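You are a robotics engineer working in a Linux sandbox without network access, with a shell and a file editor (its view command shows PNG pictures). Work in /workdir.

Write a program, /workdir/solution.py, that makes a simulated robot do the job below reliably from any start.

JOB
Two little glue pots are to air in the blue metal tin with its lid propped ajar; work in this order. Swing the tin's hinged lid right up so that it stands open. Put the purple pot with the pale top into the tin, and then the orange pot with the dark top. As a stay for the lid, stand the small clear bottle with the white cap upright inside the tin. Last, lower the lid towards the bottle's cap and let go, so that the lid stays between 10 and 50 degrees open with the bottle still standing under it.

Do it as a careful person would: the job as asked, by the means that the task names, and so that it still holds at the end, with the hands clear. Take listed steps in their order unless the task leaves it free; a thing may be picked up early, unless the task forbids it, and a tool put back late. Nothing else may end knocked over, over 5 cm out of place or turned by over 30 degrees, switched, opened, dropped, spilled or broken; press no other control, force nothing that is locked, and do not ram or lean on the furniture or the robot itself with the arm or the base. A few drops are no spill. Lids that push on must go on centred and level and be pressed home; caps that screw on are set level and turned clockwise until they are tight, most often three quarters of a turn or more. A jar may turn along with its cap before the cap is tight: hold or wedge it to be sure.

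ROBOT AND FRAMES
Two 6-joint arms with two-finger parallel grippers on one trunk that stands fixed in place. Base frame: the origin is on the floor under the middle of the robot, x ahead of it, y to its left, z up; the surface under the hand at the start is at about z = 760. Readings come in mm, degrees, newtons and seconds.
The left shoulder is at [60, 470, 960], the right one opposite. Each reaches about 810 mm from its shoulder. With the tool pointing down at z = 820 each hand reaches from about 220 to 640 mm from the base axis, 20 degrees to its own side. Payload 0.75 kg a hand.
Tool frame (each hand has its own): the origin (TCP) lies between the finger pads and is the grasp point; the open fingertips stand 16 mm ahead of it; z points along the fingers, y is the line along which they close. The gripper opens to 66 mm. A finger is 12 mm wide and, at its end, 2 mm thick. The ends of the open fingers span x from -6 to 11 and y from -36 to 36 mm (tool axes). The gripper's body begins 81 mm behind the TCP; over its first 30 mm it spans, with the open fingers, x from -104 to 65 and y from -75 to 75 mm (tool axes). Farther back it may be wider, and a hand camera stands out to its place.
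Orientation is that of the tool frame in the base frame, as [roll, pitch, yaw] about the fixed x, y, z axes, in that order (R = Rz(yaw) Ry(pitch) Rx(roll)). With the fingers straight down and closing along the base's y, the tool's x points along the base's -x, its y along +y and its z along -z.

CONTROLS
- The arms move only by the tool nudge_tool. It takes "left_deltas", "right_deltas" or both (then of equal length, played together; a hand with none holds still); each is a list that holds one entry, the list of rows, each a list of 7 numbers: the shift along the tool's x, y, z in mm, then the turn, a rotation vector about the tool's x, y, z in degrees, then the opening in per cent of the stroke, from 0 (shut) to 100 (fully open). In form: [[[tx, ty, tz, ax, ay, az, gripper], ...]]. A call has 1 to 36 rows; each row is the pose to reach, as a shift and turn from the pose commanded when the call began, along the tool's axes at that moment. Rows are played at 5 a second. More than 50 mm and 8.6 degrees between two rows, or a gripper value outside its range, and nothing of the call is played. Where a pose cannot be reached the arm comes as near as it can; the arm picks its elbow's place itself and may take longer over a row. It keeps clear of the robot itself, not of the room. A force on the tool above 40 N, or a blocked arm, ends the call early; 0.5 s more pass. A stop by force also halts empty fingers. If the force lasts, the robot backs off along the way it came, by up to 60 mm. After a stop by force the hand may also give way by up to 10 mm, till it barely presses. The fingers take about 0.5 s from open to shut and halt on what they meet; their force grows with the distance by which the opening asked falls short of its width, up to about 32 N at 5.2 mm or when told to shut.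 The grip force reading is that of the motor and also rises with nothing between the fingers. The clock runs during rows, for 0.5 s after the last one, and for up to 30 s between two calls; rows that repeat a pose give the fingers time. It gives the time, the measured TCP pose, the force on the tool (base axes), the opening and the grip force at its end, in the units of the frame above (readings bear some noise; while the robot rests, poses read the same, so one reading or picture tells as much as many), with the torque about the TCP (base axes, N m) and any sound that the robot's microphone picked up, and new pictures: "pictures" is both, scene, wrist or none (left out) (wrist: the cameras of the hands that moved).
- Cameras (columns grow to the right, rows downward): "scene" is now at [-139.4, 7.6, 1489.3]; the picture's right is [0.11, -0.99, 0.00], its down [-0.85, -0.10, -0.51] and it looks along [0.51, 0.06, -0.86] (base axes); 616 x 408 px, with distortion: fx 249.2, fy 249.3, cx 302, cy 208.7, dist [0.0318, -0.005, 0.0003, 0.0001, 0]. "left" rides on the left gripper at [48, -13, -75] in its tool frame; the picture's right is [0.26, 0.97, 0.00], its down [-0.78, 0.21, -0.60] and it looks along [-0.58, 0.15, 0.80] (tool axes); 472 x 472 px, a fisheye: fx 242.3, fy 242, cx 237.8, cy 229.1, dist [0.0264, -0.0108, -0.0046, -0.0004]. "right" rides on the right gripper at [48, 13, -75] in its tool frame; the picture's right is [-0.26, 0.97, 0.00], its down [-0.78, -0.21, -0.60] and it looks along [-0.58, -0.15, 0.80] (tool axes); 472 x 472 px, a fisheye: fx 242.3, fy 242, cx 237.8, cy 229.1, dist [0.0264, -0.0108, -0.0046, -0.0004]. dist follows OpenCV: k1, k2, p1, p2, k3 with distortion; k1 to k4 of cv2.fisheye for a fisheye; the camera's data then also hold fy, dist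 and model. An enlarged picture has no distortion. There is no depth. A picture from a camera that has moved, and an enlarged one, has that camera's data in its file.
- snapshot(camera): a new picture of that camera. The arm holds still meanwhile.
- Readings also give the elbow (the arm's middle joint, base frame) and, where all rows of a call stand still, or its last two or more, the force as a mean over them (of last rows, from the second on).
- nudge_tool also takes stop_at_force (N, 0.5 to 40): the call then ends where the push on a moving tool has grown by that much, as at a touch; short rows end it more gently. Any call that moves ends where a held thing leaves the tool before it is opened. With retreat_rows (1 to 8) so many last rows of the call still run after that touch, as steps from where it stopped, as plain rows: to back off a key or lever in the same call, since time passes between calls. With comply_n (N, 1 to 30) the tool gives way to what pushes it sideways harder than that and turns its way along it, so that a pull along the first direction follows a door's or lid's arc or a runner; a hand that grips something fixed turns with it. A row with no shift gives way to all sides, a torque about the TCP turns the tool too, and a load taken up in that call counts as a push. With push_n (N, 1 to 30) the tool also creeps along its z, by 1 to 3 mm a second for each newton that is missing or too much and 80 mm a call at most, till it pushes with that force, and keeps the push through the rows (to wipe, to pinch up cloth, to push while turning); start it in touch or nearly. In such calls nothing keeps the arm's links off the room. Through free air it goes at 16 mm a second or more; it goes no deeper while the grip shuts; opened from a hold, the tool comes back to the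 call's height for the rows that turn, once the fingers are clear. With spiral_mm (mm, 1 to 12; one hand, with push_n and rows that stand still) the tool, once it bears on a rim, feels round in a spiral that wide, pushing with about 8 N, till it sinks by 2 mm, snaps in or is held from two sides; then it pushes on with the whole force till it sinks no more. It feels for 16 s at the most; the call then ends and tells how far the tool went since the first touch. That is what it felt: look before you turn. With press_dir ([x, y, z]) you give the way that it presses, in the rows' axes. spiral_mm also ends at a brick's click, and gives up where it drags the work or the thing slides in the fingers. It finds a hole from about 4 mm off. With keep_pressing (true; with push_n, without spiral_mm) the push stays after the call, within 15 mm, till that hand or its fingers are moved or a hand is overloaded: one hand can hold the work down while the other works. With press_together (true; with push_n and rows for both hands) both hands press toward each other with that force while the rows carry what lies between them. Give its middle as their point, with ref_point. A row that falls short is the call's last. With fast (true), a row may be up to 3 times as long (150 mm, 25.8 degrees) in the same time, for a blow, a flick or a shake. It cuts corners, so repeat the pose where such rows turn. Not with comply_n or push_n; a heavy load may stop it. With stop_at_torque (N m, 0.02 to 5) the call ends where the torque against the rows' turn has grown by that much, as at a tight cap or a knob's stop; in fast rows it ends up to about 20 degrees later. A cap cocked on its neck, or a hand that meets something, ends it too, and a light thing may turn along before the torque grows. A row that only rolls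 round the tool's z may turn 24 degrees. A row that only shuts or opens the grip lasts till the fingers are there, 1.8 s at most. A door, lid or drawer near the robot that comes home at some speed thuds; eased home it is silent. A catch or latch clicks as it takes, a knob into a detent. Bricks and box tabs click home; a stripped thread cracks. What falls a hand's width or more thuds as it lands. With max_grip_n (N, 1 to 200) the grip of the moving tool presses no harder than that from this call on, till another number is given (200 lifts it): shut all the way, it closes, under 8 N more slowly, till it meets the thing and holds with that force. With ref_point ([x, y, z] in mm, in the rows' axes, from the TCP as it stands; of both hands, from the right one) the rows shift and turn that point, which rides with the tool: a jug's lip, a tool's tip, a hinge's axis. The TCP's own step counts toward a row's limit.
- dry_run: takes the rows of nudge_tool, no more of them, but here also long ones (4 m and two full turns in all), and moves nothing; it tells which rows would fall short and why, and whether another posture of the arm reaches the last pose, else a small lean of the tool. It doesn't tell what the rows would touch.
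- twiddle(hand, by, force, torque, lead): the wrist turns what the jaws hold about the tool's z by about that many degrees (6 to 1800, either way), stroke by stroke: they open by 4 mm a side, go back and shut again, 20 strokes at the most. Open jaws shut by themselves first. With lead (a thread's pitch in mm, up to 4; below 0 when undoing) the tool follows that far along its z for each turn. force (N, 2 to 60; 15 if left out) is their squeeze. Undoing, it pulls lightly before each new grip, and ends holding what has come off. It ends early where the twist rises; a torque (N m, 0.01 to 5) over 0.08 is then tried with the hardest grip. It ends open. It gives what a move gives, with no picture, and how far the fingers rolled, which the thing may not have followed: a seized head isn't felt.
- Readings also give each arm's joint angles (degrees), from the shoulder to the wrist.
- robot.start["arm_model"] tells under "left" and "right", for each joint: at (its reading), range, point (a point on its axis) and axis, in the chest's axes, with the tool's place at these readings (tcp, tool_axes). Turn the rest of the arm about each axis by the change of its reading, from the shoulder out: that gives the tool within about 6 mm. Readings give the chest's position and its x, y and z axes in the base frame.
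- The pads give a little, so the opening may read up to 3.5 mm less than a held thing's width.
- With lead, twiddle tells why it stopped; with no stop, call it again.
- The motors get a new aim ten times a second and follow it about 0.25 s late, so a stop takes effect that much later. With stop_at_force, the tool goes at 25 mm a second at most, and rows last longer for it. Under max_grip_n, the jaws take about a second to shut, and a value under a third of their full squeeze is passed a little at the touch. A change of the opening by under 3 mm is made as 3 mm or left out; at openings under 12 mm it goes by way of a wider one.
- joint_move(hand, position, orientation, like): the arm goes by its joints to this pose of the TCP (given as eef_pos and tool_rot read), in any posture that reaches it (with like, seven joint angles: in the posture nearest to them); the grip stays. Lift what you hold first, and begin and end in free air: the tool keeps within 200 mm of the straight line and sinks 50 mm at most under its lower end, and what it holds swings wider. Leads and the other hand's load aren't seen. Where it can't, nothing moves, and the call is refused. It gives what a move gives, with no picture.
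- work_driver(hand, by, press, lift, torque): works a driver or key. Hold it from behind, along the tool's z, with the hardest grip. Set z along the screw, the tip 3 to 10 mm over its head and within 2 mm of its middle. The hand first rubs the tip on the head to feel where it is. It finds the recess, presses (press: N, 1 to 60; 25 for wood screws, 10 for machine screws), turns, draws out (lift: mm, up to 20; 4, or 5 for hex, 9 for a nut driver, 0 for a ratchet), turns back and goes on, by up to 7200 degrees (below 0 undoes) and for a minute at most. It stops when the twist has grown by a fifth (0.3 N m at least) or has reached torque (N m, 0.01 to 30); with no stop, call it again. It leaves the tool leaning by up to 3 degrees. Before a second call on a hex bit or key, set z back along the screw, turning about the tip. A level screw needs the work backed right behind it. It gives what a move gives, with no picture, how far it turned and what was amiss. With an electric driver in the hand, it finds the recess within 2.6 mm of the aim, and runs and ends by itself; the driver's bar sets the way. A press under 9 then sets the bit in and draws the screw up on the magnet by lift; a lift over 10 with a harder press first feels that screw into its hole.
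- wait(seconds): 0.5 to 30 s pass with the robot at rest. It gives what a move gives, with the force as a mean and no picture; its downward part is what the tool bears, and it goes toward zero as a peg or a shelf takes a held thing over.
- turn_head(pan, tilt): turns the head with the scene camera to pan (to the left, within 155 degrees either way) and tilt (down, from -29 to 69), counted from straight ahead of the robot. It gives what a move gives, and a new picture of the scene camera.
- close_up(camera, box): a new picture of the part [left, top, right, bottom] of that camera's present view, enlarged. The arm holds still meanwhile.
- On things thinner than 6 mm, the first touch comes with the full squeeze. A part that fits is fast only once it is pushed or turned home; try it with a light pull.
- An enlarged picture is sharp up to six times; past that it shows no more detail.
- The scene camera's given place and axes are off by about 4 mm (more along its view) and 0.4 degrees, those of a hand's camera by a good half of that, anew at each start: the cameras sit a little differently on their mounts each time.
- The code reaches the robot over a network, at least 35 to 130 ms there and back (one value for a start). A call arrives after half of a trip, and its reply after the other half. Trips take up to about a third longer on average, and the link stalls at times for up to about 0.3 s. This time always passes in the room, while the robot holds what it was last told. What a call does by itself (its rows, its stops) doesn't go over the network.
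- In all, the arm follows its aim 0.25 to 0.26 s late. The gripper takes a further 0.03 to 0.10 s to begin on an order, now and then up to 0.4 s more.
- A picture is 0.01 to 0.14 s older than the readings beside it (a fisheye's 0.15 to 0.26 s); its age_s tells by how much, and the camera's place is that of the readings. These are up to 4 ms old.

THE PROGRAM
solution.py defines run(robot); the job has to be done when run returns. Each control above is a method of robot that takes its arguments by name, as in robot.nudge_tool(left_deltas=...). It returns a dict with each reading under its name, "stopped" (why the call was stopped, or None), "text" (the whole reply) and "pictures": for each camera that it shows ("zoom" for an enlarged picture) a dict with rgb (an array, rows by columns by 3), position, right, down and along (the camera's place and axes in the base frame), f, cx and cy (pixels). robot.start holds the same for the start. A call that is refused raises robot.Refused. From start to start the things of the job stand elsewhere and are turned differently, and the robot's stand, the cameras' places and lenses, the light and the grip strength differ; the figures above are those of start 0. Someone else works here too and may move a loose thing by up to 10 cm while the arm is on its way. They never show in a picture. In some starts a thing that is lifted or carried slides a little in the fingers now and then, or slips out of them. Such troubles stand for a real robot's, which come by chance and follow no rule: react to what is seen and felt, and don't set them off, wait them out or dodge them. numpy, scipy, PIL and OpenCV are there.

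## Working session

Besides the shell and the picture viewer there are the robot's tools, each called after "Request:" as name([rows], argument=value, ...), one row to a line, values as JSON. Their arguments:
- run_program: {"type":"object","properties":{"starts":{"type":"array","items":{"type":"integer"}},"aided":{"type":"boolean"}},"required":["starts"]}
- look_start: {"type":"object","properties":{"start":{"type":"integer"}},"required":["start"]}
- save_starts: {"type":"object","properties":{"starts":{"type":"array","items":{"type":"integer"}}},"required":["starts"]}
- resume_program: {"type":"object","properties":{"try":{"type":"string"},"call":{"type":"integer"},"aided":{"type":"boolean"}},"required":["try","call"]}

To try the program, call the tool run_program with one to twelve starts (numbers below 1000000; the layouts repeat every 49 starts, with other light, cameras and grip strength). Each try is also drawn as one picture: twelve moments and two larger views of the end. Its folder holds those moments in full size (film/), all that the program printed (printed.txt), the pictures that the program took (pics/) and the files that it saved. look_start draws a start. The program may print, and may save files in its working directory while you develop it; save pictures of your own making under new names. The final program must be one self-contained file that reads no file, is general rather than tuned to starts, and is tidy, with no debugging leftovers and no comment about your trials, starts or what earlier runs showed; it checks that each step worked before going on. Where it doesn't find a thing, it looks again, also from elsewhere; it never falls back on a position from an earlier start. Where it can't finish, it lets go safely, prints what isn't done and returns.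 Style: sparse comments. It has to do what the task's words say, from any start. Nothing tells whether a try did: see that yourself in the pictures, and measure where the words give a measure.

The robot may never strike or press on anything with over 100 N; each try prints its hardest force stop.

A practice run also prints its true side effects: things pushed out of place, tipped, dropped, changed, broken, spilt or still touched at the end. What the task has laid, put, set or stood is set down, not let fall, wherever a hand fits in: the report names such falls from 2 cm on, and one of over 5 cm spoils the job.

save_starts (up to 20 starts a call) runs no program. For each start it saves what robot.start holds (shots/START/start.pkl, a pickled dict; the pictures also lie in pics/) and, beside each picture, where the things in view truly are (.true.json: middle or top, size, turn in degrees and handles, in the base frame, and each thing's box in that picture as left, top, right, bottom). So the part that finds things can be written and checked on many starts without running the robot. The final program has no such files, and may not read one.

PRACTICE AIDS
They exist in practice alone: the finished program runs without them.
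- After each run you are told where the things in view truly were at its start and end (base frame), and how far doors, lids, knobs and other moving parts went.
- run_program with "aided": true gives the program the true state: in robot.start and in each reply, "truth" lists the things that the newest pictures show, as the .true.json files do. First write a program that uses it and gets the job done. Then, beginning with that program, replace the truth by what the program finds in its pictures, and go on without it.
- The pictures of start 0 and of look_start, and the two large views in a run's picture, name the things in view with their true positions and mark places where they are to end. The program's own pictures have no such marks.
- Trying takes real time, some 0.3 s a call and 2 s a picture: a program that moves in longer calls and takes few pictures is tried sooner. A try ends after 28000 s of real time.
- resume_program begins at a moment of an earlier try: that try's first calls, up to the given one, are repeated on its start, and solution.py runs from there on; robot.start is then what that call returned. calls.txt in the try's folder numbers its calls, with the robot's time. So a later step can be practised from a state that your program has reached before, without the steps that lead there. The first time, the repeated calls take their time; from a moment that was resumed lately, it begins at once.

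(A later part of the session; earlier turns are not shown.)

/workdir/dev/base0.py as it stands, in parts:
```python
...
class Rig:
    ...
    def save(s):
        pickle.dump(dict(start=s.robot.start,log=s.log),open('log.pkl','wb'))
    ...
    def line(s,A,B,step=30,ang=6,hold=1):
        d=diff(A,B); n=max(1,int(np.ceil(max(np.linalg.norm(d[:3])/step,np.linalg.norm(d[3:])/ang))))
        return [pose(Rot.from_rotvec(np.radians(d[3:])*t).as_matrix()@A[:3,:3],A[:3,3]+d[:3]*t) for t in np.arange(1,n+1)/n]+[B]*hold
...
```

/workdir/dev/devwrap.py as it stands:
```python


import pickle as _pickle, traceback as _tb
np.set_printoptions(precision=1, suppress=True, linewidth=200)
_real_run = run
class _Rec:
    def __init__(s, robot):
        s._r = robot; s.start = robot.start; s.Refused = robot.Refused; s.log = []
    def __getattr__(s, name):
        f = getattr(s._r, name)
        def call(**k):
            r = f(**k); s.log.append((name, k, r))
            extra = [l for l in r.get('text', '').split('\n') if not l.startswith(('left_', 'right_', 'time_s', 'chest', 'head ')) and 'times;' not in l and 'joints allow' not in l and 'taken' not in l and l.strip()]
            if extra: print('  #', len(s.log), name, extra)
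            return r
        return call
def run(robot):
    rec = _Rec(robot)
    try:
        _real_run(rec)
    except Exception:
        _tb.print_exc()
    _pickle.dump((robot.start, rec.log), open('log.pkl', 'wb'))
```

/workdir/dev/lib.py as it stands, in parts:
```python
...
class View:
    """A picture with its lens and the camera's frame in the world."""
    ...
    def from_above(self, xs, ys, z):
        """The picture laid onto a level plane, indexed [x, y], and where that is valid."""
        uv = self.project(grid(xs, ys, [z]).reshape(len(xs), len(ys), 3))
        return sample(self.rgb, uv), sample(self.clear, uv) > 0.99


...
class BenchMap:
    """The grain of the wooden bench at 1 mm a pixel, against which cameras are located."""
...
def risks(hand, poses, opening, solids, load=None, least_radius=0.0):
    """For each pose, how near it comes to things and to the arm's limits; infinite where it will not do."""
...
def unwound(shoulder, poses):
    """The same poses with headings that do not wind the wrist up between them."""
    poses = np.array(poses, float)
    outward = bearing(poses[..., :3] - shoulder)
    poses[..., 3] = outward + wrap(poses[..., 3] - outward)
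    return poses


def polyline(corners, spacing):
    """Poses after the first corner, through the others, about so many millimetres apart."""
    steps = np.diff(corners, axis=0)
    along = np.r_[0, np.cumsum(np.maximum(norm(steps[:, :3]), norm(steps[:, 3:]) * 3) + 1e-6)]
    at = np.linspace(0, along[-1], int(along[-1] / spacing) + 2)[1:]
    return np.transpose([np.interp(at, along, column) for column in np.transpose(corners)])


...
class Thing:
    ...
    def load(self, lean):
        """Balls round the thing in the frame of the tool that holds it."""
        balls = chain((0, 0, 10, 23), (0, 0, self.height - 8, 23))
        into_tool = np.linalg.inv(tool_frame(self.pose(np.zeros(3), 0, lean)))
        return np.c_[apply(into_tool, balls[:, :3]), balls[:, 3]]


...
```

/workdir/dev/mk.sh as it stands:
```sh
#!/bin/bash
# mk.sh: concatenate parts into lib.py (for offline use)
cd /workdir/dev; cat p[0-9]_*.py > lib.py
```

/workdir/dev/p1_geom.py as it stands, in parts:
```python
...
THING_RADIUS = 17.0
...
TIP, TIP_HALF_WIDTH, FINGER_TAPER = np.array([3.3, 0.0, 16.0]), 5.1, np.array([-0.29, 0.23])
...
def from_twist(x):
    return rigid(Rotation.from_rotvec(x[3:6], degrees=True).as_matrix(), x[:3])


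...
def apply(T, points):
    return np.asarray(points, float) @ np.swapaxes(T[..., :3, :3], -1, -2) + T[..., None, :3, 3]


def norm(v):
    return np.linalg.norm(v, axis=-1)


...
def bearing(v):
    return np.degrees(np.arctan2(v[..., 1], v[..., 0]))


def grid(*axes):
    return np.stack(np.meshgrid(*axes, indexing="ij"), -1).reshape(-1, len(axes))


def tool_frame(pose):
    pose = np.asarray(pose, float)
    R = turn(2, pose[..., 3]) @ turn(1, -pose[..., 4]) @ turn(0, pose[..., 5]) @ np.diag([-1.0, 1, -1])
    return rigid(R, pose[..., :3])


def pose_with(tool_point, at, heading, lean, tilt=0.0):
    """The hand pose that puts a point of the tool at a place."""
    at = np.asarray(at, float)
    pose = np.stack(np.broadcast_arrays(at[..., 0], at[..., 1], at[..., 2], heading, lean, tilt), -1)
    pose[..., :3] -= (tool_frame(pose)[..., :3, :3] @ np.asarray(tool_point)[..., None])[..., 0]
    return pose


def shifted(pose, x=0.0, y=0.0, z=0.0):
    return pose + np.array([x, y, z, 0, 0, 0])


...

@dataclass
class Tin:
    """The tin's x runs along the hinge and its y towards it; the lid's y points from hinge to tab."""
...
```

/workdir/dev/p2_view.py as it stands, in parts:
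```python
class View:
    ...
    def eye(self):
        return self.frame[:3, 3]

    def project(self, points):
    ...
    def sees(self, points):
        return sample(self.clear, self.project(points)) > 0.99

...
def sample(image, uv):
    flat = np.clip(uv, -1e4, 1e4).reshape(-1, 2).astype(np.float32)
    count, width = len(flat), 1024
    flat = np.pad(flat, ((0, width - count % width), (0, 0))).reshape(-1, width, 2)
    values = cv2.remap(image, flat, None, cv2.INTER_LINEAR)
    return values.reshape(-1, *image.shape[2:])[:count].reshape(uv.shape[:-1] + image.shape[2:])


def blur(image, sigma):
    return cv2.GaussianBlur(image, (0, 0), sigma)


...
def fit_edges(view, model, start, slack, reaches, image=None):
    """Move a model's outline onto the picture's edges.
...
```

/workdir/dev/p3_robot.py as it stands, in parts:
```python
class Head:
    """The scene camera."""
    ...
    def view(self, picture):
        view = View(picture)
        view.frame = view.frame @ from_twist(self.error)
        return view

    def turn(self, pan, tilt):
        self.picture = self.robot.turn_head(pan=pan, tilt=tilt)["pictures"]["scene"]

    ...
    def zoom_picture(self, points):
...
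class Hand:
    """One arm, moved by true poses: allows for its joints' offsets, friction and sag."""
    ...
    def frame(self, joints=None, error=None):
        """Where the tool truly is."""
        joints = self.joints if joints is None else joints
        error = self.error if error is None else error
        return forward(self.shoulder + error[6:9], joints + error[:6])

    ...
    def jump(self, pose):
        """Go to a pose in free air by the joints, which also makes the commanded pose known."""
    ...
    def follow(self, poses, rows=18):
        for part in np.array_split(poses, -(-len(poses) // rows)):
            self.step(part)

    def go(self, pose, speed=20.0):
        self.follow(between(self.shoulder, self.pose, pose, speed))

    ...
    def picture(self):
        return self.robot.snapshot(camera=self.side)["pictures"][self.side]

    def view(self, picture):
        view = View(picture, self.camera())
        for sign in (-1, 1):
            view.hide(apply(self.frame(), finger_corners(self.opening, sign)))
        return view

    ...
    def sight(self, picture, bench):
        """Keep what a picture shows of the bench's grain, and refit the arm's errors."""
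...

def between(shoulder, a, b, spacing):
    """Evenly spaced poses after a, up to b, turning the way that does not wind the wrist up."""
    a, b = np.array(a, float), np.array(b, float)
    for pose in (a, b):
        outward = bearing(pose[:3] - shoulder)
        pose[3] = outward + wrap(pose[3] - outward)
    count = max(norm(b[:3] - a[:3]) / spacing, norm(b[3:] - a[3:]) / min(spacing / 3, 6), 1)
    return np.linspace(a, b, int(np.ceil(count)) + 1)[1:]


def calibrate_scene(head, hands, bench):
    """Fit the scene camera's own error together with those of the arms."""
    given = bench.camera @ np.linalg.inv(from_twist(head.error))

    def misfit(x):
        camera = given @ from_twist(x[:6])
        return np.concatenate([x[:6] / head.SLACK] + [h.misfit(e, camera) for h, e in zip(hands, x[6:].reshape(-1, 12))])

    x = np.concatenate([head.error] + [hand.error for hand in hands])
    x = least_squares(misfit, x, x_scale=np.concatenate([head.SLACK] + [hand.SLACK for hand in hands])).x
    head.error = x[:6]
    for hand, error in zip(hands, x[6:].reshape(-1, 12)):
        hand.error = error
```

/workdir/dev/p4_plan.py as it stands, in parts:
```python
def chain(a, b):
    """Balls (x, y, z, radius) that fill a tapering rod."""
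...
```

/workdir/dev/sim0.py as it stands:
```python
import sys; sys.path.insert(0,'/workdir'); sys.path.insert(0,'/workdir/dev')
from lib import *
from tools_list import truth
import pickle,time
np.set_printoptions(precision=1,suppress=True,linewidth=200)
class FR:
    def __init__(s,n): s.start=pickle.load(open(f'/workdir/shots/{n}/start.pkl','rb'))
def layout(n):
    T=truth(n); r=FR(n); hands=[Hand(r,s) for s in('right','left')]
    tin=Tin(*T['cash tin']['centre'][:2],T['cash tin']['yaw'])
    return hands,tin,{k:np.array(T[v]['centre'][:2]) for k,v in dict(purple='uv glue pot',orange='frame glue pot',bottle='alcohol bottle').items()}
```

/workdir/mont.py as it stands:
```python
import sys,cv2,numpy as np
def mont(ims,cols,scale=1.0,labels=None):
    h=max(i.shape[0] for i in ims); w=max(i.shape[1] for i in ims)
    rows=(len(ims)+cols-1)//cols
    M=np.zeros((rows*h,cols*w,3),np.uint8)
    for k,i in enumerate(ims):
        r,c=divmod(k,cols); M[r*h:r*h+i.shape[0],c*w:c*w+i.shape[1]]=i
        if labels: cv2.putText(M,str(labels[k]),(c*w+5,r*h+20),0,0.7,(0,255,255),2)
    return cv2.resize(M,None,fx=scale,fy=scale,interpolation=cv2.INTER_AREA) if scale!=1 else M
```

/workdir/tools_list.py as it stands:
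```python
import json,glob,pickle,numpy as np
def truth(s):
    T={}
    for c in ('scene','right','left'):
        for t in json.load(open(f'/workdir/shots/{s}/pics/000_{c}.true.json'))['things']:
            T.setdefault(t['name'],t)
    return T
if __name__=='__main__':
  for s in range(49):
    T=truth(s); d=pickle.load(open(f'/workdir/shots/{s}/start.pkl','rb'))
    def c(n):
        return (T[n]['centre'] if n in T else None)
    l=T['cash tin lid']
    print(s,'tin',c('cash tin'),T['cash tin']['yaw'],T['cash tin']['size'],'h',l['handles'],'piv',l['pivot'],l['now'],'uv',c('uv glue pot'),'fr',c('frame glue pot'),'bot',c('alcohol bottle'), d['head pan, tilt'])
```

```bash
cd /workdir/dev; cat > e5.py <<'E'
def run(robot):
    head=Head(robot); hands=[Hand(robot,s) for s in('right','left')]
    park={h.side:np.array([300,np.sign(h.shoulder[1])*500,1100,0,0.,0]) for h in hands}
    for h in hands: h.jump(park[h.side])
    head.turn(0,55)
    tiles=[head.zoom_picture(grid([215,505],[y-170,y+170],[760])) for y in(-440,-145,145,440)]
    bench=BenchMap([head.view(t) for t in tiles])
    T={}
    for n,k,r in robot.log:
        for t in r.get('truth') or []: T[t['name']]=t
    for h,names in zip(hands,(['uv glue pot','frame glue pot'],['alcohol bottle'])):
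        for name in names:
            x,y,_=T[name]['centre']
            for z,hd,ln in((980,0,15),(900,-40,20),(900,50,10)):
                p=np.array([x-20,y,z+(name[0]=='a')*20,0,ln,0.]); p[3]=bearing(p[:3]-h.shoulder)+hd
                if not np.isfinite(risks(h,p,66,[])): continue
                h.follow(polyline(unwound(h.shoulder,[h.pose,p]),25)); h.sight(h.picture(),bench)
        h.follow(polyline(unwound(h.shoulder,[h.pose,shifted(h.pose,z=60),park[h.side]]),25))
E
python - <<'E'
s=open('p3_robot.py').read()
old=s[s.index("def between("):s.index("def calibrate_scene")]
s=s.replace(old,"")
s=s.replace("self.follow(between(self.shoulder, self.pose, pose, speed))","self.follow(polyline(unwound(self.shoulder, [self.pose, pose]), speed))")
open('p3_robot.py','w').write(s)
E
./mk.sh; cat > t8.py <<'E'
from sim0 import *
from PIL import Image
from mont import mont
st,log=pickle.load(open('../runs/010_start3/log.pkl','rb'))
z=[r for n,k,r in log if n=='close_up']
out=[]
for i,c,zt in((0,(395,-422),778),(1,(391,-257),778),(4,(392,73),859)):
    v=View(z[i]['pictures']['zoom']); v.frame=v.frame@from_twist(np.array([-1.9,-4.3,11.8,0,-.5,-.1]))
    xs=np.arange(-40,40,.2); im,_=v.from_above(c[0]+7+xs,c[1]+3+xs,zt); out.append(im[::-1,::-1].astype(np.uint8).copy())
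    for r in (10,15,20): cv2.line(out[-1],(200-r*5,5+r),(200+r*5,5+r),(0,255,0),1)
Image.fromarray(mont(out,3)).save('../pics/m1.png')
E
python t8.py
```

```text
(no output)
```

View /workdir/pics/m1.png

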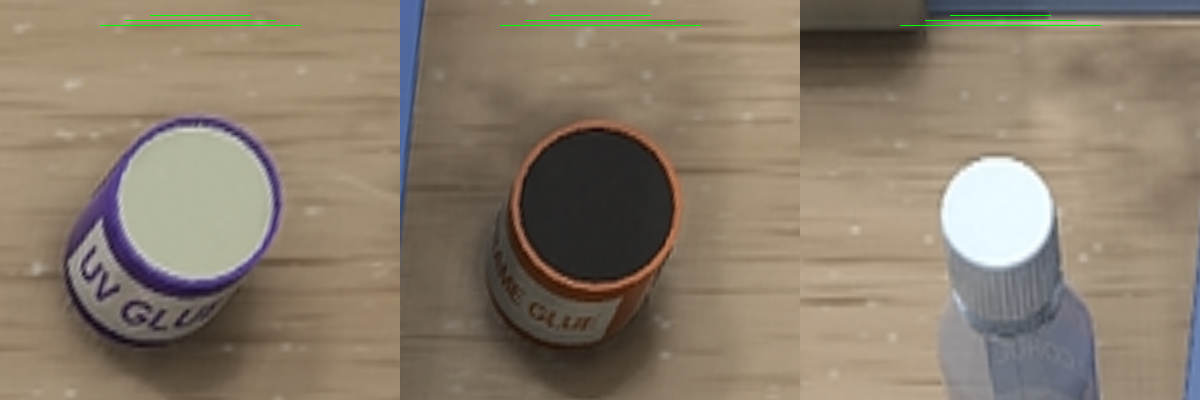

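```bash
cd /workdir/dev; cat lib.py e5.py devwrap.py > ../solution.py
```

```text
(no output)
```

Request:
run_program(starts=[57,63,69,72,77,88,97,50,53,61], aided=true)

```text
start 57: the program ran to its end; ended at 52 s after 28 calls; force stops 0; side effects: none; picture: runs/011_start57/film.png
truly, at the start (base frame, mm): cash tin lid middle [429.0, -72.0, 832.0], turned to -0.0 degrees (shut 0.0, open 105.0); uv glue pot middle [412.0, -400.0, 769.0], turned 52.0 degrees; cash tin middle [428.0, -73.0, 795.0], turned 136.0 degrees; frame glue pot middle [415.0, -280.0, 769.0], turned -76.0 degrees; alcohol bottle middle [403.0, 125.0, 808.0], turned 67.0 degrees; lid middle [403.0, 125.0, 852.0], turned 67.0 degrees; screen heating plate plug middle [565.0, 220.0, 802.0], turned 90.0 degrees
truly, at the end (base frame, mm): cash tin lid middle [429.0, -72.0, 832.0], turned to -0.0 degrees (shut 0.0, open 105.0); uv glue pot middle [412.0, -400.0, 769.0], turned 52.0 degrees; cash tin middle [428.0, -73.0, 795.0], turned 136.0 degrees; frame glue pot middle [415.0, -280.0, 769.0], turned -76.0 degrees; alcohol bottle middle [403.0, 125.0, 808.0], turned 67.0 degrees; nylon spudger middle [330.0, 650.0, 762.0], turned 90.0 degrees; opening pick middle [402.0, 650.0, 760.0], turned 90.0 degrees; uv curing lamp plug middle [565.0, 520.0, 802.0], turned 90.0 degrees; opening pick middle [402.0, 710.0, 760.0], turned 90.0 degrees; wireless charging pad plug middle [565.0, 370.0, 802.0], turned 90.0 degrees; steel screw dish middle [550.0, -400.0, 767.0], turned 90.0 degrees; ultrasonic bath plug middle [565.0, 710.0, 802.0], turned 90.0 degrees
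truly, parts that move: cash tin lid turns from 0 (shut) to 105 (open) degrees: -0 at the start, -0 to -0 on the way, -0 at the end; parts box lid turns from 0 (shut) to 150 (open) degrees: -0 at the start, -0 to -0 on the way, -0 at the end; blower bulb slides from 0 (shut) to 14 (open) mm: -0 at the start, -0 to -0 on the way, -0 at the end

start 63: the program ran to its end; ended at 56 s after 28 calls; force stops 0; side effects: none; picture: runs/011_start63/film.png
truly, at the start (base frame, mm): cash tin lid middle [452.0, -94.0, 832.0], turned to -0.0 degrees (shut 0.0, open 105.0); uv glue pot middle [462.0, -234.0, 769.0], turned -143.0 degrees; cash tin middle [452.0, -95.0, 795.0], turned -171.0 degrees; frame glue pot middle [421.0, -374.0, 769.0], turned 32.0 degrees; alcohol bottle middle [399.0, 111.0, 808.0], turned 27.0 degrees; lid middle [399.0, 111.0, 852.0], turned 26.0 degrees; screen heating plate plug middle [565.0, 220.0, 802.0], turned 90.0 degrees
truly, at the end (base frame, mm): cash tin lid middle [452.0, -94.0, 832.0], turned to -0.0 degrees (shut 0.0, open 105.0); uv glue pot middle [462.0, -234.0, 769.0], turned -143.0 degrees; cash tin middle [452.0, -95.0, 795.0], turned -171.0 degrees; frame glue pot middle [421.0, -374.0, 769.0], turned 32.0 degrees; alcohol bottle middle [399.0, 111.0, 808.0], turned 27.0 degrees; nylon spudger middle [330.0, 650.0, 762.0], turned 90.0 degrees; opening pick middle [402.0, 650.0, 760.0], turned 90.0 degrees; uv curing lamp plug middle [565.0, 520.0, 802.0], turned 90.0 degrees; opening pick middle [402.0, 710.0, 760.0], turned 90.0 degrees; wireless charging pad plug middle [565.0, 370.0, 802.0], turned 90.0 degrees; steel screw dish middle [550.0, -400.0, 767.0], turned 90.0 degrees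; ultrasonic bath plug middle [565.0, 710.0, 802.0], turned 90.0 degrees
truly, parts that move: cash tin lid turns from 0 (shut) to 105 (open) degrees: -0 at the start, -0 to -0 on the way, -0 at the end; parts box lid turns from 0 (shut) to 150 (open) degrees: -0 at the start, -0 to -0 on the way, -0 at the end; blower bulb slides from 0 (shut) to 14 (open) mm: -0 at the start, -0 to -0 on the way, -0 at the end; parts box latch turns from 0 (shut) to 80 (open) degrees: -0 at the start, -0 to -0 on the way, -0 at the end

start 69: the program ran to its end; ended at 52 s after 27 calls; force stops 0; side effects: none; picture: runs/011_start69/film.png
truly, at the start (base frame, mm): cash tin lid middle [429.0, -17.0, 832.0], turned to -0.0 degrees (shut 0.0, open 105.0); uv glue pot middle [458.0, -316.0, 769.0], turned 35.0 degrees; cash tin middle [430.0, -18.0, 795.0], turned -116.0 degrees; frame glue pot middle [475.0, -204.0, 769.0], turned -108.0 degrees; alcohol bottle middle [390.0, 171.0, 808.0], turned 145.0 degrees; lid middle [390.0, 171.0, 852.0], turned 145.0 degrees
truly, at the end (base frame, mm): cash tin lid middle [429.0, -17.0, 832.0], turned to -0.0 degrees (shut 0.0, open 105.0); uv glue pot middle [458.0, -316.0, 769.0], turned 35.0 degrees; cash tin middle [430.0, -18.0, 795.0], turned -116.0 degrees; frame glue pot middle [475.0, -204.0, 769.0], turned -108.0 degrees; alcohol bottle middle [390.0, 171.0, 808.0], turned 145.0 degrees; nylon spudger middle [330.0, 700.0, 762.0], turned 90.0 degrees; uv curing lamp plug middle [565.0, 570.0, 802.0], turned 90.0 degrees; wireless charging pad plug middle [565.0, 420.0, 802.0], turned 90.0 degrees; opening pick middle [402.0, 700.0, 760.0], turned 90.0 degrees; lid middle [390.0, 171.0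, 852.0], turned 145.0 degrees; opening pick middle [402.0, 760.0, 760.0], turned 90.0 degrees; steel screw dish middle [550.0, -350.0, 767.0], turned 90.0 degrees
truly, parts that move: cash tin lid turns from 0 (shut) to 105 (open) degrees: -0 at the start, -0 to -0 on the way, -0 at the end; parts box lid turns from 0 (shut) to 150 (open) degrees: -0 at the start, -0 to -0 on the way, -0 at the end; blower bulb slides from 0 (shut) to 14 (open) mm: -0 at the start, -0 to -0 on the way, -0 at the end; parts box latch turns from 0 (shut) to 80 (open) degrees: -0 at the start, -0 to -0 on the way, -0 at the end

start 72: the program ran to its end; ended at 53 s after 28 calls; force stops 0; side effects: none; picture: runs/011_start72/film.png
truly, at the start (base frame, mm): cash tin lid middle [423.0, -25.0, 832.0], turned to -0.0 degrees (shut 0.0, open 105.0); uv glue pot middle [344.0, -313.0, 769.0], turned 164.0 degrees; cash tin middle [423.0, -24.0, 795.0], turned -10.0 degrees; frame glue pot middle [481.0, -301.0, 769.0], turned -72.0 degrees; alcohol bottle middle [384.0, 130.0, 808.0], turned 168.0 degrees; uv curing lamp plug middle [565.0, 520.0, 802.0], turned 90.0 degrees; wireless charging pad plug middle [565.0, 370.0, 802.0], turned 90.0 degrees; opening pick middle [402.0, 650.0, 760.0], turned 90.0 degrees; nylon spudger middle [330.0, 650.0, 762.0], turned 90.0 degrees; uv curing lamp cord middle [637.0, 484.0, 778.0]; ultrasonic bath plug middle [565.0, 710.0, 802.0], turned 90.0 degrees; lid middle [384.0, 130.0, 852.0], turned 168.0 degrees; opening pick middle [402.0, 710.0, 760.0], turned 90.0 degrees; screen heating plate plug middle [565.0, 220.0, 802.0], turned 90.0 degrees; wireless charging pad cord middle [638.0, 334.0, 778.0]
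truly, at the end (base frame, mm): cash tin lid middle [423.0, -25.0, 832.0], turned to -0.0 degrees (shut 0.0, open 105.0); uv glue pot middle [344.0, -313.0, 769.0], turned 164.0 degrees; cash tin middle [423.0, -24.0, 795.0], turned -10.0 degrees; frame glue pot middle [481.0, -301.0, 769.0], turned -72.0 degrees; alcohol bottle middle [384.0, 130.0, 808.0], turned 168.0 degrees; nylon spudger middle [330.0, 650.0, 762.0], turned 90.0 degrees; opening pick middle [402.0, 650.0, 760.0], turned 90.0 degrees; uv curing lamp plug middle [565.0, 520.0, 802.0], turned 90.0 degrees; opening pick middle [402.0, 710.0, 760.0], turned 90.0 degrees; wireless charging pad plug middle [565.0, 370.0, 802.0], turned 90.0 degrees; steel screw dish middle [550.0, -400.0, 767.0], turned 90.0 degrees; ultrasonic bath plug middle [565.0, 710.0, 802.0], turned 90.0 degrees; lid middle [384.0, 130.0, 852.0], turned 168.0 degrees
truly, parts that move: cash tin lid turns from 0 (shut) to 105 (open) degrees: -0 at the start, -0 to -0 on the way, -0 at the end; parts box lid turns from 0 (shut) to 150 (open) degrees: -0 at the start, -0 to -0 on the way, -0 at the end; blower bulb slides from 0 (shut) to 14 (open) mm: -0 at the start, -0 to -0 on the way, -0 at the end

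start 77: the program ran to its end; ended at 55 s after 28 calls; force stops 0; side effects: none; picture: runs/011_start77/film.png
truly, at the start (base frame, mm): cash tin lid middle [447.0, -158.0, 832.0], turned to -0.0 degrees (shut 0.0, open 105.0); uv glue pot middle [289.0, -258.0, 769.0], turned -100.0 degrees; cash tin middle [446.0, -158.0, 795.0], turned 109.0 degrees; frame glue pot middle [416.0, -332.0, 769.0], turned 0.0 degrees; alcohol bottle middle [412.0, 86.0, 808.0], turned 9.0 degrees; nylon spudger middle [330.0, 600.0, 762.0], turned 90.0 degrees; opening pick middle [402.0, 600.0, 760.0], turned 90.0 degrees; uv curing lamp plug middle [565.0, 470.0, 802.0], turned 90.0 degrees; opening pick middle [402.0, 660.0, 760.0], turned 90.0 degrees
truly, at the end (base frame, mm): cash tin lid middle [447.0, -158.0, 832.0], turned to -0.0 degrees (shut 0.0, open 105.0); uv glue pot middle [289.0, -258.0, 769.0], turned -100.0 degrees; cash tin middle [446.0, -158.0, 795.0], turned 109.0 degrees; frame glue pot middle [416.0, -332.0, 769.0], turned 0.0 degrees; alcohol bottle middle [412.0, 86.0, 808.0], turned 9.0 degrees; nylon spudger middle [330.0, 600.0, 762.0], turned 90.0 degrees; opening pick middle [402.0, 600.0, 760.0], turned 90.0 degrees; opening pick middle [402.0, 660.0, 760.0], turned 90.0 degrees; uv curing lamp plug middle [565.0, 470.0, 802.0], turned 90.0 degrees; steel screw dish middle [550.0, -450.0, 767.0], turned 90.0 degrees; ultrasonic bath plug middle [565.0, 660.0, 802.0], turned 90.0 degrees; wireless charging pad plug middle [565.0, 320.0, 802.0], turned 90.0 degrees
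truly, parts that move: cash tin lid turns from 0 (shut) to 105 (open) degrees: -0 at the start, -0 to -0 on the way, -0 at the end; parts box lid turns from 0 (shut) to 150 (open) degrees: -0 at the start, -0 to -0 on the way, -0 at the end; black swivel cap turns from 0 (shut) to 360 (open) degrees: -2.8 at the start, -2.8 to -2.8 on the way, -2.8 at the end; blower bulb slides from 0 (shut) to 14 (open) mm: -0 at the start, -0 to -0 on the way, -0 at the end

start 88: the program ran to its end; ended at 53 s after 28 calls; force stops 0; side effects: none; picture: runs/011_start88/film.png
truly, at the start (base frame, mm): cash tin lid middle [459.0, -136.0, 832.0], turned to -0.0 degrees (shut 0.0, open 105.0); uv glue pot middle [314.0, -304.0, 769.0], turned -128.0 degrees; cash tin middle [458.0, -136.0, 795.0], turned 98.0 degrees; frame glue pot middle [322.0, -197.0, 769.0], turned -169.0 degrees; alcohol bottle middle [416.0, 131.0, 808.0], turned 151.0 degrees; lid middle [416.0, 131.0, 852.0], turned 151.0 degrees; steel screw dish middle [550.0, -400.0, 767.0], turned 90.0 degrees; screen heating plate plug middle [565.0, 220.0, 802.0], turned 90.0 degrees
truly, at the end (base frame, mm): cash tin lid middle [459.0, -136.0, 832.0], turned to -0.0 degrees (shut 0.0, open 105.0); uv glue pot middle [314.0, -304.0, 769.0], turned -128.0 degrees; cash tin middle [458.0, -136.0, 795.0], turned 98.0 degrees; frame glue pot middle [322.0, -197.0, 769.0], turned -169.0 degrees; alcohol bottle middle [416.0, 131.0, 808.0], turned 151.0 degrees; nylon spudger middle [330.0, 650.0, 762.0], turned 90.0 degrees; opening pick middle [402.0, 650.0, 760.0], turned 90.0 degrees; uv curing lamp plug middle [565.0, 520.0, 802.0], turned 90.0 degrees; opening pick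 middle [402.0, 710.0, 760.0], turned 90.0 degrees; wireless charging pad plug middle [565.0, 370.0, 802.0], turned 90.0 degrees; steel screw dish middle [550.0, -400.0, 767.0], turned 90.0 degrees; ultrasonic bath plug middle [565.0, 710.0, 802.0], turned 90.0 degrees
truly, parts that move: cash tin lid turns from 0 (shut) to 105 (open) degrees: -0 at the start, -0 to -0 on the way, -0 at the end; parts box lid turns from 0 (shut) to 150 (open) degrees: -0 at the start, -0 to -0 on the way, -0 at the end

start 97: the program ran to its end; ended at 52 s after 28 calls; force stops 0; side effects: none; picture: runs/011_start97/film.png
truly, at the start (base frame, mm): cash tin lid middle [445.0, 187.0, 832.0], turned to -0.0 degrees (shut 0.0, open 105.0); uv glue pot middle [329.0, -69.0, 769.0], turned 115.0 degrees; cash tin middle [445.0, 188.0, 795.0], turned 19.0 degrees; frame glue pot middle [477.0, -102.0, 769.0], turned -22.0 degrees; alcohol bottle middle [398.0, 450.0, 808.0], turned 47.0 degrees; lid middle [398.0, 450.0, 852.0], turned 47.0 degrees
truly, at the end (base frame, mm): cash tin lid middle [445.0, 187.0, 832.0], turned to -0.0 degrees (shut 0.0, open 105.0); uv glue pot middle [329.0, -69.0, 769.0], turned 115.0 degrees; cash tin middle [445.0, 188.0, 795.0], turned 19.0 degrees; frame glue pot middle [477.0, -102.0, 769.0], turned -22.0 degrees; alcohol bottle middle [398.0, 450.0, 808.0], turned 47.0 degrees; lid middle [398.0, 450.0, 852.0], turned 47.0 degrees; screen heating plate plug middle [565.0, 520.0, 802.0], turned 90.0 degrees; wireless charging pad plug middle [565.0, 670.0, 802.0], turned 90.0 degrees
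truly, parts that move: cash tin lid turns from 0 (shut) to 105 (open) degrees: -0 at the start, -0 to -0 on the way, -0 at the end; parts box lid turns from 0 (shut) to 150 (open) degrees: -0 at the start, -0 to -0 on the way, -0 at the end; blower bulb slides from 0 (shut) to 14 (open) mm: -0 at the start, -0 to -0 on the way, -0 at the end; white phone side key slides from 0 (shut) to 1 (open) mm: -0 at the start, -0 to -0 on the way, -0 at the end

start 50: the program ran to its end; ended at 56 s after 28 calls; force stops 0; side effects: none; picture: runs/011_start50/film.png
truly, at the start (base frame, mm): cash tin lid middle [436.0, -55.0, 832.0], turned to -0.0 degrees (shut 0.0, open 105.0); uv glue pot middle [266.0, -225.0, 769.0], turned -142.0 degrees; cash tin middle [436.0, -54.0, 795.0], turned 5.0 degrees; frame glue pot middle [372.0, -346.0, 769.0], turned 94.0 degrees; alcohol bottle middle [402.0, 110.0, 808.0], turned 109.0 degrees; uv curing lamp plug middle [565.0, 520.0, 802.0], turned 90.0 degrees; wireless charging pad plug middle [565.0, 370.0, 802.0], turned 90.0 degrees; opening pick middle [401.0, 650.0, 760.0], turned 90.0 degrees; nylon spudger middle [330.0, 650.0, 762.0], turned 90.0 degrees; steel screw dish middle [550.0, -400.0, 767.0], turned 90.0 degrees; uv curing lamp cord middle [637.0, 485.0, 778.0]; ultrasonic bath plug middle [565.0, 710.0, 802.0], turned 90.0 degrees; screen heating plate plug middle [565.0, 220.0, 802.0], turned 90.0 degrees; opening pick middle [401.0, 710.0, 760.0], turned 90.0 degrees; wireless charging pad cord middle [638.0, 334.0, 778.0]; lid middle [402.0, 110.0, 852.0], turned 109.0 degrees
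truly, at the end (base frame, mm): cash tin lid middle [436.0, -55.0, 832.0], turned to -0.0 degrees (shut 0.0, open 105.0); uv glue pot middle [266.0, -225.0, 769.0], turned -142.0 degrees; cash tin middle [436.0, -54.0, 795.0], turned 5.0 degrees; frame glue pot middle [372.0, -346.0, 769.0], turned 94.0 degrees; alcohol bottle middle [402.0, 110.0, 808.0], turned 109.0 degrees; nylon spudger middle [330.0, 650.0, 762.0], turned 90.0 degrees; opening pick middle [401.0, 650.0, 760.0], turned 90.0 degrees; uv curing lamp plug middle [565.0, 520.0, 802.0], turned 90.0 degrees; opening pick middle [401.0, 710.0, 760.0], turned 90.0 degrees; wireless charging pad plug middle [565.0, 370.0, 802.0], turned 90.0 degrees; steel screw dish middle [550.0, -400.0, 767.0], turned 90.0 degrees; ultrasonic bath plug middle [565.0, 710.0, 802.0], turned 90.0 degrees
truly, parts that move: cash tin lid turns from 0 (shut) to 105 (open) degrees: -0 at the start, -0 to -0 on the way, -0 at the end; parts box lid turns from 0 (shut) to 150 (open) degrees: -0 at the start, -0 to -0 on the way, -0 at the end

start 53: the program ran to its end; ended at 55 s after 28 calls; force stops 0; side effects: none; picture: runs/011_start53/film.png
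truly, at the start (base frame, mm): cash tin lid middle [456.0, 2.0, 832.0], turned to -0.0 degrees (shut 0.0, open 105.0); uv glue pot middle [332.0, -249.0, 769.0], turned 26.0 degrees; cash tin middle [456.0, 3.0, 795.0], turned 11.0 degrees; frame glue pot middle [464.0, -153.0, 769.0], turned 66.0 degrees; alcohol bottle middle [410.0, 148.0, 808.0], turned -165.0 degrees; lid middle [410.0, 148.0, 852.0], turned -165.0 degrees; screen heating plate plug middle [565.0, 220.0, 802.0], turned 90.0 degrees
truly, at the end (base frame, mm): cash tin lid middle [456.0, 2.0, 832.0], turned to -0.0 degrees (shut 0.0, open 105.0); uv glue pot middle [332.0, -249.0, 769.0], turned 26.0 degrees; cash tin middle [456.0, 3.0, 795.0], turned 11.0 degrees; frame glue pot middle [464.0, -153.0, 769.0], turned 66.0 degrees; alcohol bottle middle [410.0, 148.0, 808.0], turned -165.0 degrees; nylon spudger middle [330.0, 650.0, 762.0], turned 90.0 degrees; opening pick middle [402.0, 650.0, 760.0], turned 90.0 degrees; uv curing lamp plug middle [565.0, 520.0, 802.0], turned 90.0 degrees; opening pick middle [402.0, 710.0, 760.0], turned 90.0 degrees; wireless charging pad plug middle [565.0, 370.0, 802.0], turned 90.0 degrees; steel screw dish middle [550.0, -400.0, 767.0], turned 90.0 degrees; lid middle [410.0, 148.0, 852.0], turned -165.0 degrees; ultrasonic bath plug middle [565.0, 710.0, 802.0], turned 90.0 degrees
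truly, parts that move: cash tin lid turns from 0 (shut) to 105 (open) degrees: -0 at the start, -0 to -0 on the way, -0 at the end; parts box lid turns from 0 (shut) to 150 (open) degrees: -0 at the start, -0 to -0 on the way, -0 at the end; blower bulb slides from 0 (shut) to 14 (open) mm: -0 at the start, -0 to -0 on the way, -0 at the end; purple tweezers leg turns from 0 (shut) to 1 (open) degrees: -0 at the start, -0 to -0 on the way, -0 at the end

start 61: the program ran to its end; ended at 52 s after 28 calls; force stops 0; side effects: none; picture: runs/011_start61/film.png
truly, at the start (base frame, mm): cash tin lid middle [445.0, -30.0, 832.0], turned to -0.0 degrees (shut 0.0, open 105.0); uv glue pot middle [473.0, -306.0, 769.0], turned -139.0 degrees; cash tin middle [445.0, -31.0, 795.0], turned 173.0 degrees; frame glue pot middle [432.0, -219.0, 769.0], turned 9.0 degrees; alcohol bottle middle [394.0, 111.0, 808.0], turned -148.0 degrees; lid middle [394.0, 111.0, 852.0], turned -149.0 degrees; screen heating plate plug middle [565.0, 220.0, 802.0], turned 90.0 degrees
truly, at the end (base frame, mm): cash tin lid middle [445.0, -30.0, 832.0], turned to -0.0 degrees (shut 0.0, open 105.0); uv glue pot middle [473.0, -306.0, 769.0], turned -139.0 degrees; cash tin middle [445.0, -31.0, 795.0], turned 173.0 degrees; frame glue pot middle [432.0, -219.0, 769.0], turned 9.0 degrees; alcohol bottle middle [394.0, 111.0, 808.0], turned -148.0 degrees; nylon spudger middle [330.0, 650.0, 762.0], turned 90.0 degrees; opening pick middle [402.0, 650.0, 760.0], turned 90.0 degrees; uv curing lamp plug middle [565.0, 520.0, 802.0], turned 90.0 degrees; wireless charging pad plug middle [565.0, 370.0, 802.0], turned 90.0 degrees; opening pick middle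 [402.0, 710.0, 760.0], turned 90.0 degrees; steel screw dish middle [550.0, -400.0, 767.0], turned 90.0 degrees; ultrasonic bath plug middle [565.0, 710.0, 802.0], turned 90.0 degrees
truly, parts that move: cash tin lid turns from 0 (shut) to 105 (open) degrees: -0 at the start, -0 to -0 on the way, -0 at the end; parts box lid turns from 0 (shut) to 150 (open) degrees: -0 at the start, -0 to -0 on the way, -0 at the end; blower bulb slides from 0 (shut) to 14 (open) mm: -0 at the start, -0 to -0 on the way, -0 at the end; blue swivel cap turns from 0 (shut) to 360 (open) degrees: -1.7 at the start, -1.7 to -1.7 on the way, -1.7 at the end; parts box latch turns from 0 (shut) to 80 (open) degrees: -0 at the start, -0 to -0 on the way, -0 at the end
```

```bash
cd /workdir/dev
python - <<'E'
s=open('p4_plan.py').read()
old=s[s.index("@dataclass\nclass Thing:"):s.index("@dataclass\nclass Stances:")]
s=s.replace(old,'')
open('p4_plan.py','w').write(s)
open('p25_things.py','w').write('')
import os; os.remove('p25_things.py')
s=open('p1_geom.py').read()
s+='''@dataclass(eq=False)
class Thing:
    """A cylinder with a round top; foot is the middle of its base.

    hue weighs the logarithms of red, green and blue so that a pot's rim, or the white cap, stands out.
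    """
    name: str
    height: float
    top_radius: float
    hue: tuple
    has_rim: bool
    grip_height: float
    grip_depth: float
    foot: np.ndarray = None

    def solid(self, foot=None):
        foot = self.foot if foot is None else foot
        return solid(np.eye(4), foot, foot + [0, 0, self.height], THING_RADIUS)

    def hull(self):
        rim = THING_RADIUS * turn(2, np.arange(0, 360, 30))[..., 0]
        return self.foot + np.r_[rim, rim + [0, 0, self.height]]

    def pose(self, foot, heading, lean):
        return pose_with(TIP - [0, 0, self.grip_depth], foot + [0, 0, self.grip_height], heading, lean)

    def load(self, lean):
        """Balls round the thing in the frame of the tool that holds it."""
        balls = chain((0, 0, 10, 23), (0, 0, self.height - 8, 23))
        into_tool = np.linalg.inv(tool_frame(self.pose(np.zeros(3), 0, lean)))
        return np.c_[apply(into_tool, balls[:, :3]), balls[:, 3]]


def job_things():
    return [Thing("purple pot", 18, 15.4, (0.5, -1, 0.5), True, 11.5, 7),
            Thing("orange pot", 18, 15.4, (1, -0.75, -0.25), True, 11.5, 7),
            Thing("bottle", 99, 11.2, (0.1, 0, 0.4), False, 57, 12)]


'''
open('p1_geom.py','w').write(s)
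s=open('p2_view.py').read()
s+='''def top_contrast(thing, hue_at):
    """How well the hue at some radii fits the thing's top."""
    r = thing.top_radius
    inside = np.maximum(hue_at(r - 4), hue_at(r - 9)) if thing.has_rim else np.minimum(hue_at(r - 2.5), hue_at(r - 8))
    return hue_at(r + 1) - np.maximum(inside, hue_at(r + 7)) if thing.has_rim else inside - hue_at(r + 2.5)


def find_tops(view, thing, low, high, floor_z):
    """Places within a rectangle where the thing seems to stand: (score, foot), the best first."""
    z = floor_z + thing.height
    hue = (np.log(view.rgb + 10) @ thing.hue).astype(np.float32)
    xs, ys = (np.arange(a - 25, b + 25.5) for a, b in zip(low, high))
    uv = view.project(grid(xs, ys, [z]).reshape(len(xs), len(ys), 3))
    flat, seen = sample(hue, uv), (sample(view.clear, uv) > 0.99).astype(np.float32)
    reach = norm(grid(*[np.arange(-25, 26)] * 2)).reshape(51, 51)

    @cache
    def ring_mean(r):
        ring = np.maximum(1.2 - np.abs(reach - r), 0)
        return cv2.filter2D(flat * seen, -1, ring) / np.maximum(cv2.filter2D(seen, -1, ring), 0.3 * ring.sum())

    response = np.where(blur(seen, 8) > 0.5, top_contrast(thing, ring_mean), 0)[25:-25, 25:-25]
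    outward = turn(2, np.arange(0, 360, 10))[..., 0]
    along, found = outward @ turn(2, 90).T, []
    for _ in range(6):
        i, j = np.unravel_index(response.argmax(), response.shape)
        if response[i, j] < 0.03:
            break
        response[max(0, i - 12):i + 12, max(0, j - 12):j + 12] = 0
        xy, in_view, on_edge = fit_edges(view, lambda _: lambda x: (np.r_[x, z] + thing.top_radius * outward, along),
                                         (xs[i + 25], ys[j + 25]), 5, (1.5, 1))
        if in_view.mean() > 0.45:
            contrast = top_contrast(thing, lambda r: sample(hue, view.project(np.r_[xy, z] + r * outward)))
            score = np.clip(contrast[in_view] / 0.12, 0, 1).mean() * on_edge[in_view].mean()
            found.append((float(score), np.r_[xy, floor_z]))
    return sorted(found, key=lambda hit: -hit[0])


'''
open('p2_view.py','w').write(s)
E
./mk.sh; cat > t9.py <<'E'
from sim0 import *
import glob
from PIL import Image
from mont import mont
NAMES={'purple pot':'uv glue pot','orange pot':'frame glue pot','bottle':'alcohol bottle'}
def views(path):
    st,log=pickle.load(open(path,'rb'))
    class R: start=st
    hands={s:Hand(R,s) for s in('right','left')}
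    T={}
    for n,k,r in log:
        for t in r.get('truth') or []: T[t['name']]=t
    tiles=[View(r['pictures']['zoom']) for n,k,r in log if n=='close_up'][:4]
    bench=BenchMap(tiles); out=[('tile',v) for v in tiles]
    for n,k,r in log:
        if n=='snapshot' and k['camera']!='scene':
            h=hands[k['camera']]; h.reading=r; p=r['pictures'][h.side]; h.sight(p,bench); out.append((h.side,h.view(p)))
    return T,out
if __name__=='__main__':
  import os
  D={}
  for path in sorted(glob.glob('../runs/011_*/log.pkl')): D[path]=views(path)
  pickle.dump(D,open('/tmp/views.pkl','wb'))
E
python t9.py; cat > t10.py <<'E'
from t9 import *
D=pickle.load(open('/tmp/views.pkl','rb')); bad=[];lab=[]
for th in job_things():
    good={'tile':[],'w':[]}; false={'tile':[],'w':[]}
    for path,(T,vs) in D.items():
        c=np.array(T[NAMES[th.name]]['centre'][:2]); top=np.r_[c,760+th.height]
        for kind,v in vs:
            k='tile' if kind=='tile' else 'w'
            lo,hi=((220,-640),(520,640)) if k=='tile' else (v.eye[:2]-200,v.eye[:2]+200)
            H=find_tops(v,th,lo,hi,760)
            vis=v.sees(top+grid([-14,14],[-14,14],[0])).all() and (c>lo).all() and (c<hi).all()
            s=max([s for s,f in H if norm(f[:2]-c)<20],default=0)
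            xs=np.arange(-35,35,.4)
            if vis:
                good[k].append(s)
                if s<.5: bad.append(v.from_above(c[0]+xs,c[1]+xs,top[2])[0].astype(np.uint8)); lab.append(f'{th.name[0]} {k[0]} {s:.2f}')
            for s,f in H:
                if norm(f[:2]-c)>=20:
                    false[k].append(s)
                    if s>.4: bad.append(v.from_above(f[0]+xs,f[1]+xs,top[2])[0].astype(np.uint8)); lab.append(f'F{th.name[0]} {k[0]} {s:.2f}')
    np.set_printoptions(precision=2)
    for k in good: print(th.name,k,len(good[k]),np.sort(good[k])[:12],'false',np.sort(false[k])[::-1][:6])
Image.fromarray(mont(bad[:48],8,1,lab)).save('../pics/m1.png')
E
time python t10.py
```

```text
Traceback (most recent call last):
  File "/workdir/dev/t9.py", line 22, in <module>
    for path in sorted(glob.glob('../runs/011_*/log.pkl')): D[path]=views(path)
                                                                    ~~~~~^^^^^^
  File "/workdir/dev/t9.py", line 17, in views
    h=hands[k['camera']]; h.reading=r; p=r['pictures'][h.side]; h.sight(p,bench); out.append((h.side,h.view(p)))
                                                                ~~~~~~~^^^^^^^^^
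  File "/workdir/dev/lib.py", line 725, in sight
    seen = bench.locate(self.view(picture), 16 if len(self.sightings) > 2 else 40)
                        ~~~~~~~~~^^^^^^^^^
  File "/workdir/dev/lib.py", line 708, in view
    view = View(picture, self.camera())
                         ~~~~~~~~~~~^^
  File "/workdir/dev/lib.py", line 640, in camera
    return self.frame(joints, error) @ twist @ self.mount
           ~~~~~~~~~~^^^^^^^^^^^^^^^
  File "/workdir/dev/lib.py", line 632, in frame
    joints = self.joints if joints is None else joints
             ^^^^^^^^^^^
  File "/workdir/dev/lib.py", line 624, in joints
    return inverse(self.shoulder, self.read_frame())[0]
                                  ~~~~~~~~~~~~~~~^^
  File "/workdir/dev/lib.py", line 619, in read_frame
    R = Rotation.from_euler("xyz", self.reading[self.side + "_tool_rot"], degrees=True).as_matrix()
                                   ~~~~~~~~~~~~^^^^^^^^^^^^^^^^^^^^^^^^^
KeyError: 'right_tool_rot'
Traceback (most recent call last):
  File "/workdir/dev/t10.py", line 2, in <module>
    D=pickle.load(open('/tmp/views.pkl','rb')); bad=[];lab=[]
                  ~~~~^^^^^^^^^^^^^^^^^^^^^^^
FileNotFoundError: [Errno 2] No such file or directory: '/tmp/views.pkl'

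real	0m0.422s
user	0m0.563s
sys	0m0.028s
```

View /workdir/pics/m1.png

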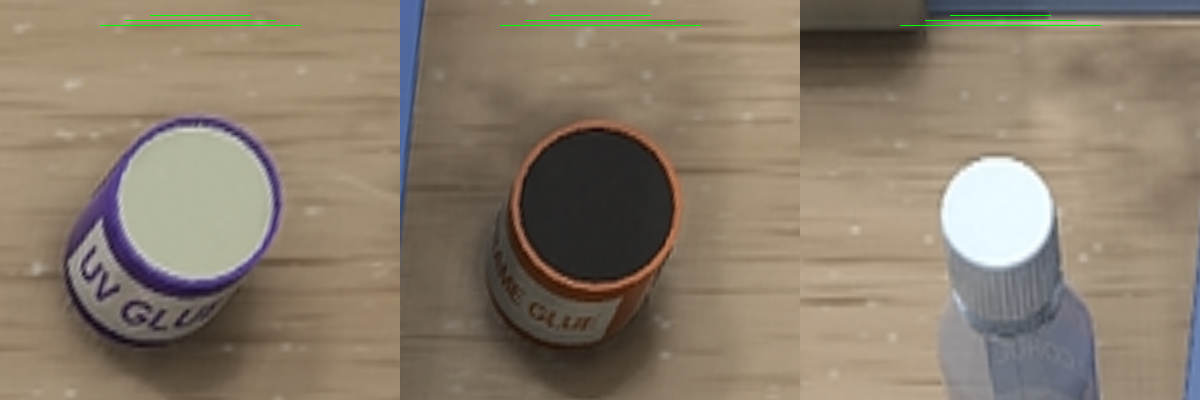

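```bash
cd /workdir/dev; python - <<'E'
s=open('t9.py').read()
s=s.replace("        if n=='snapshot' and","        if 'right_tool_rot' in r: last=r\n        if n=='snapshot' and").replace("h.reading=r;","h.reading=last;")
open('t9.py','w').write(s)
E
python t9.py; time python t10.py
```

```text
purple pot tile 15 [0.92 0.94 0.99 1.   1.   1.   1.   1.   1.   1.   1.   1.  ] false [0.27 0.22 0.2  0.18 0.17 0.17]
purple pot w 41 [0.   0.   0.   0.   0.   0.   0.   0.67 0.7  0.73 0.79 0.8 ] false [0.4  0.39 0.38 0.36 0.36 0.34]
orange pot tile 12 [0.79 0.8  0.91 0.91 0.92 0.92 0.92 0.93 0.94 0.95 0.96 1.  ] false [0.29 0.27 0.23 0.23 0.23 0.2 ]
orange pot w 42 [0.   0.   0.   0.27 0.33 0.4  0.48 0.49 0.54 0.58 0.61 0.62] false [0.39 0.36 0.35 0.34 0.34 0.32]
bottle tile 7 [1. 1. 1. 1. 1. 1. 1.] false [0.66 0.66 0.66 0.63 0.63 0.63]
bottle w 30 [0.   0.   0.   0.   0.   0.   0.   0.94 0.95 0.96 0.97 0.98] false [1. 1. 1. 1. 1. 1.]
real	0m59.190s
user	0m57.475s
sys	0m2.369s
```

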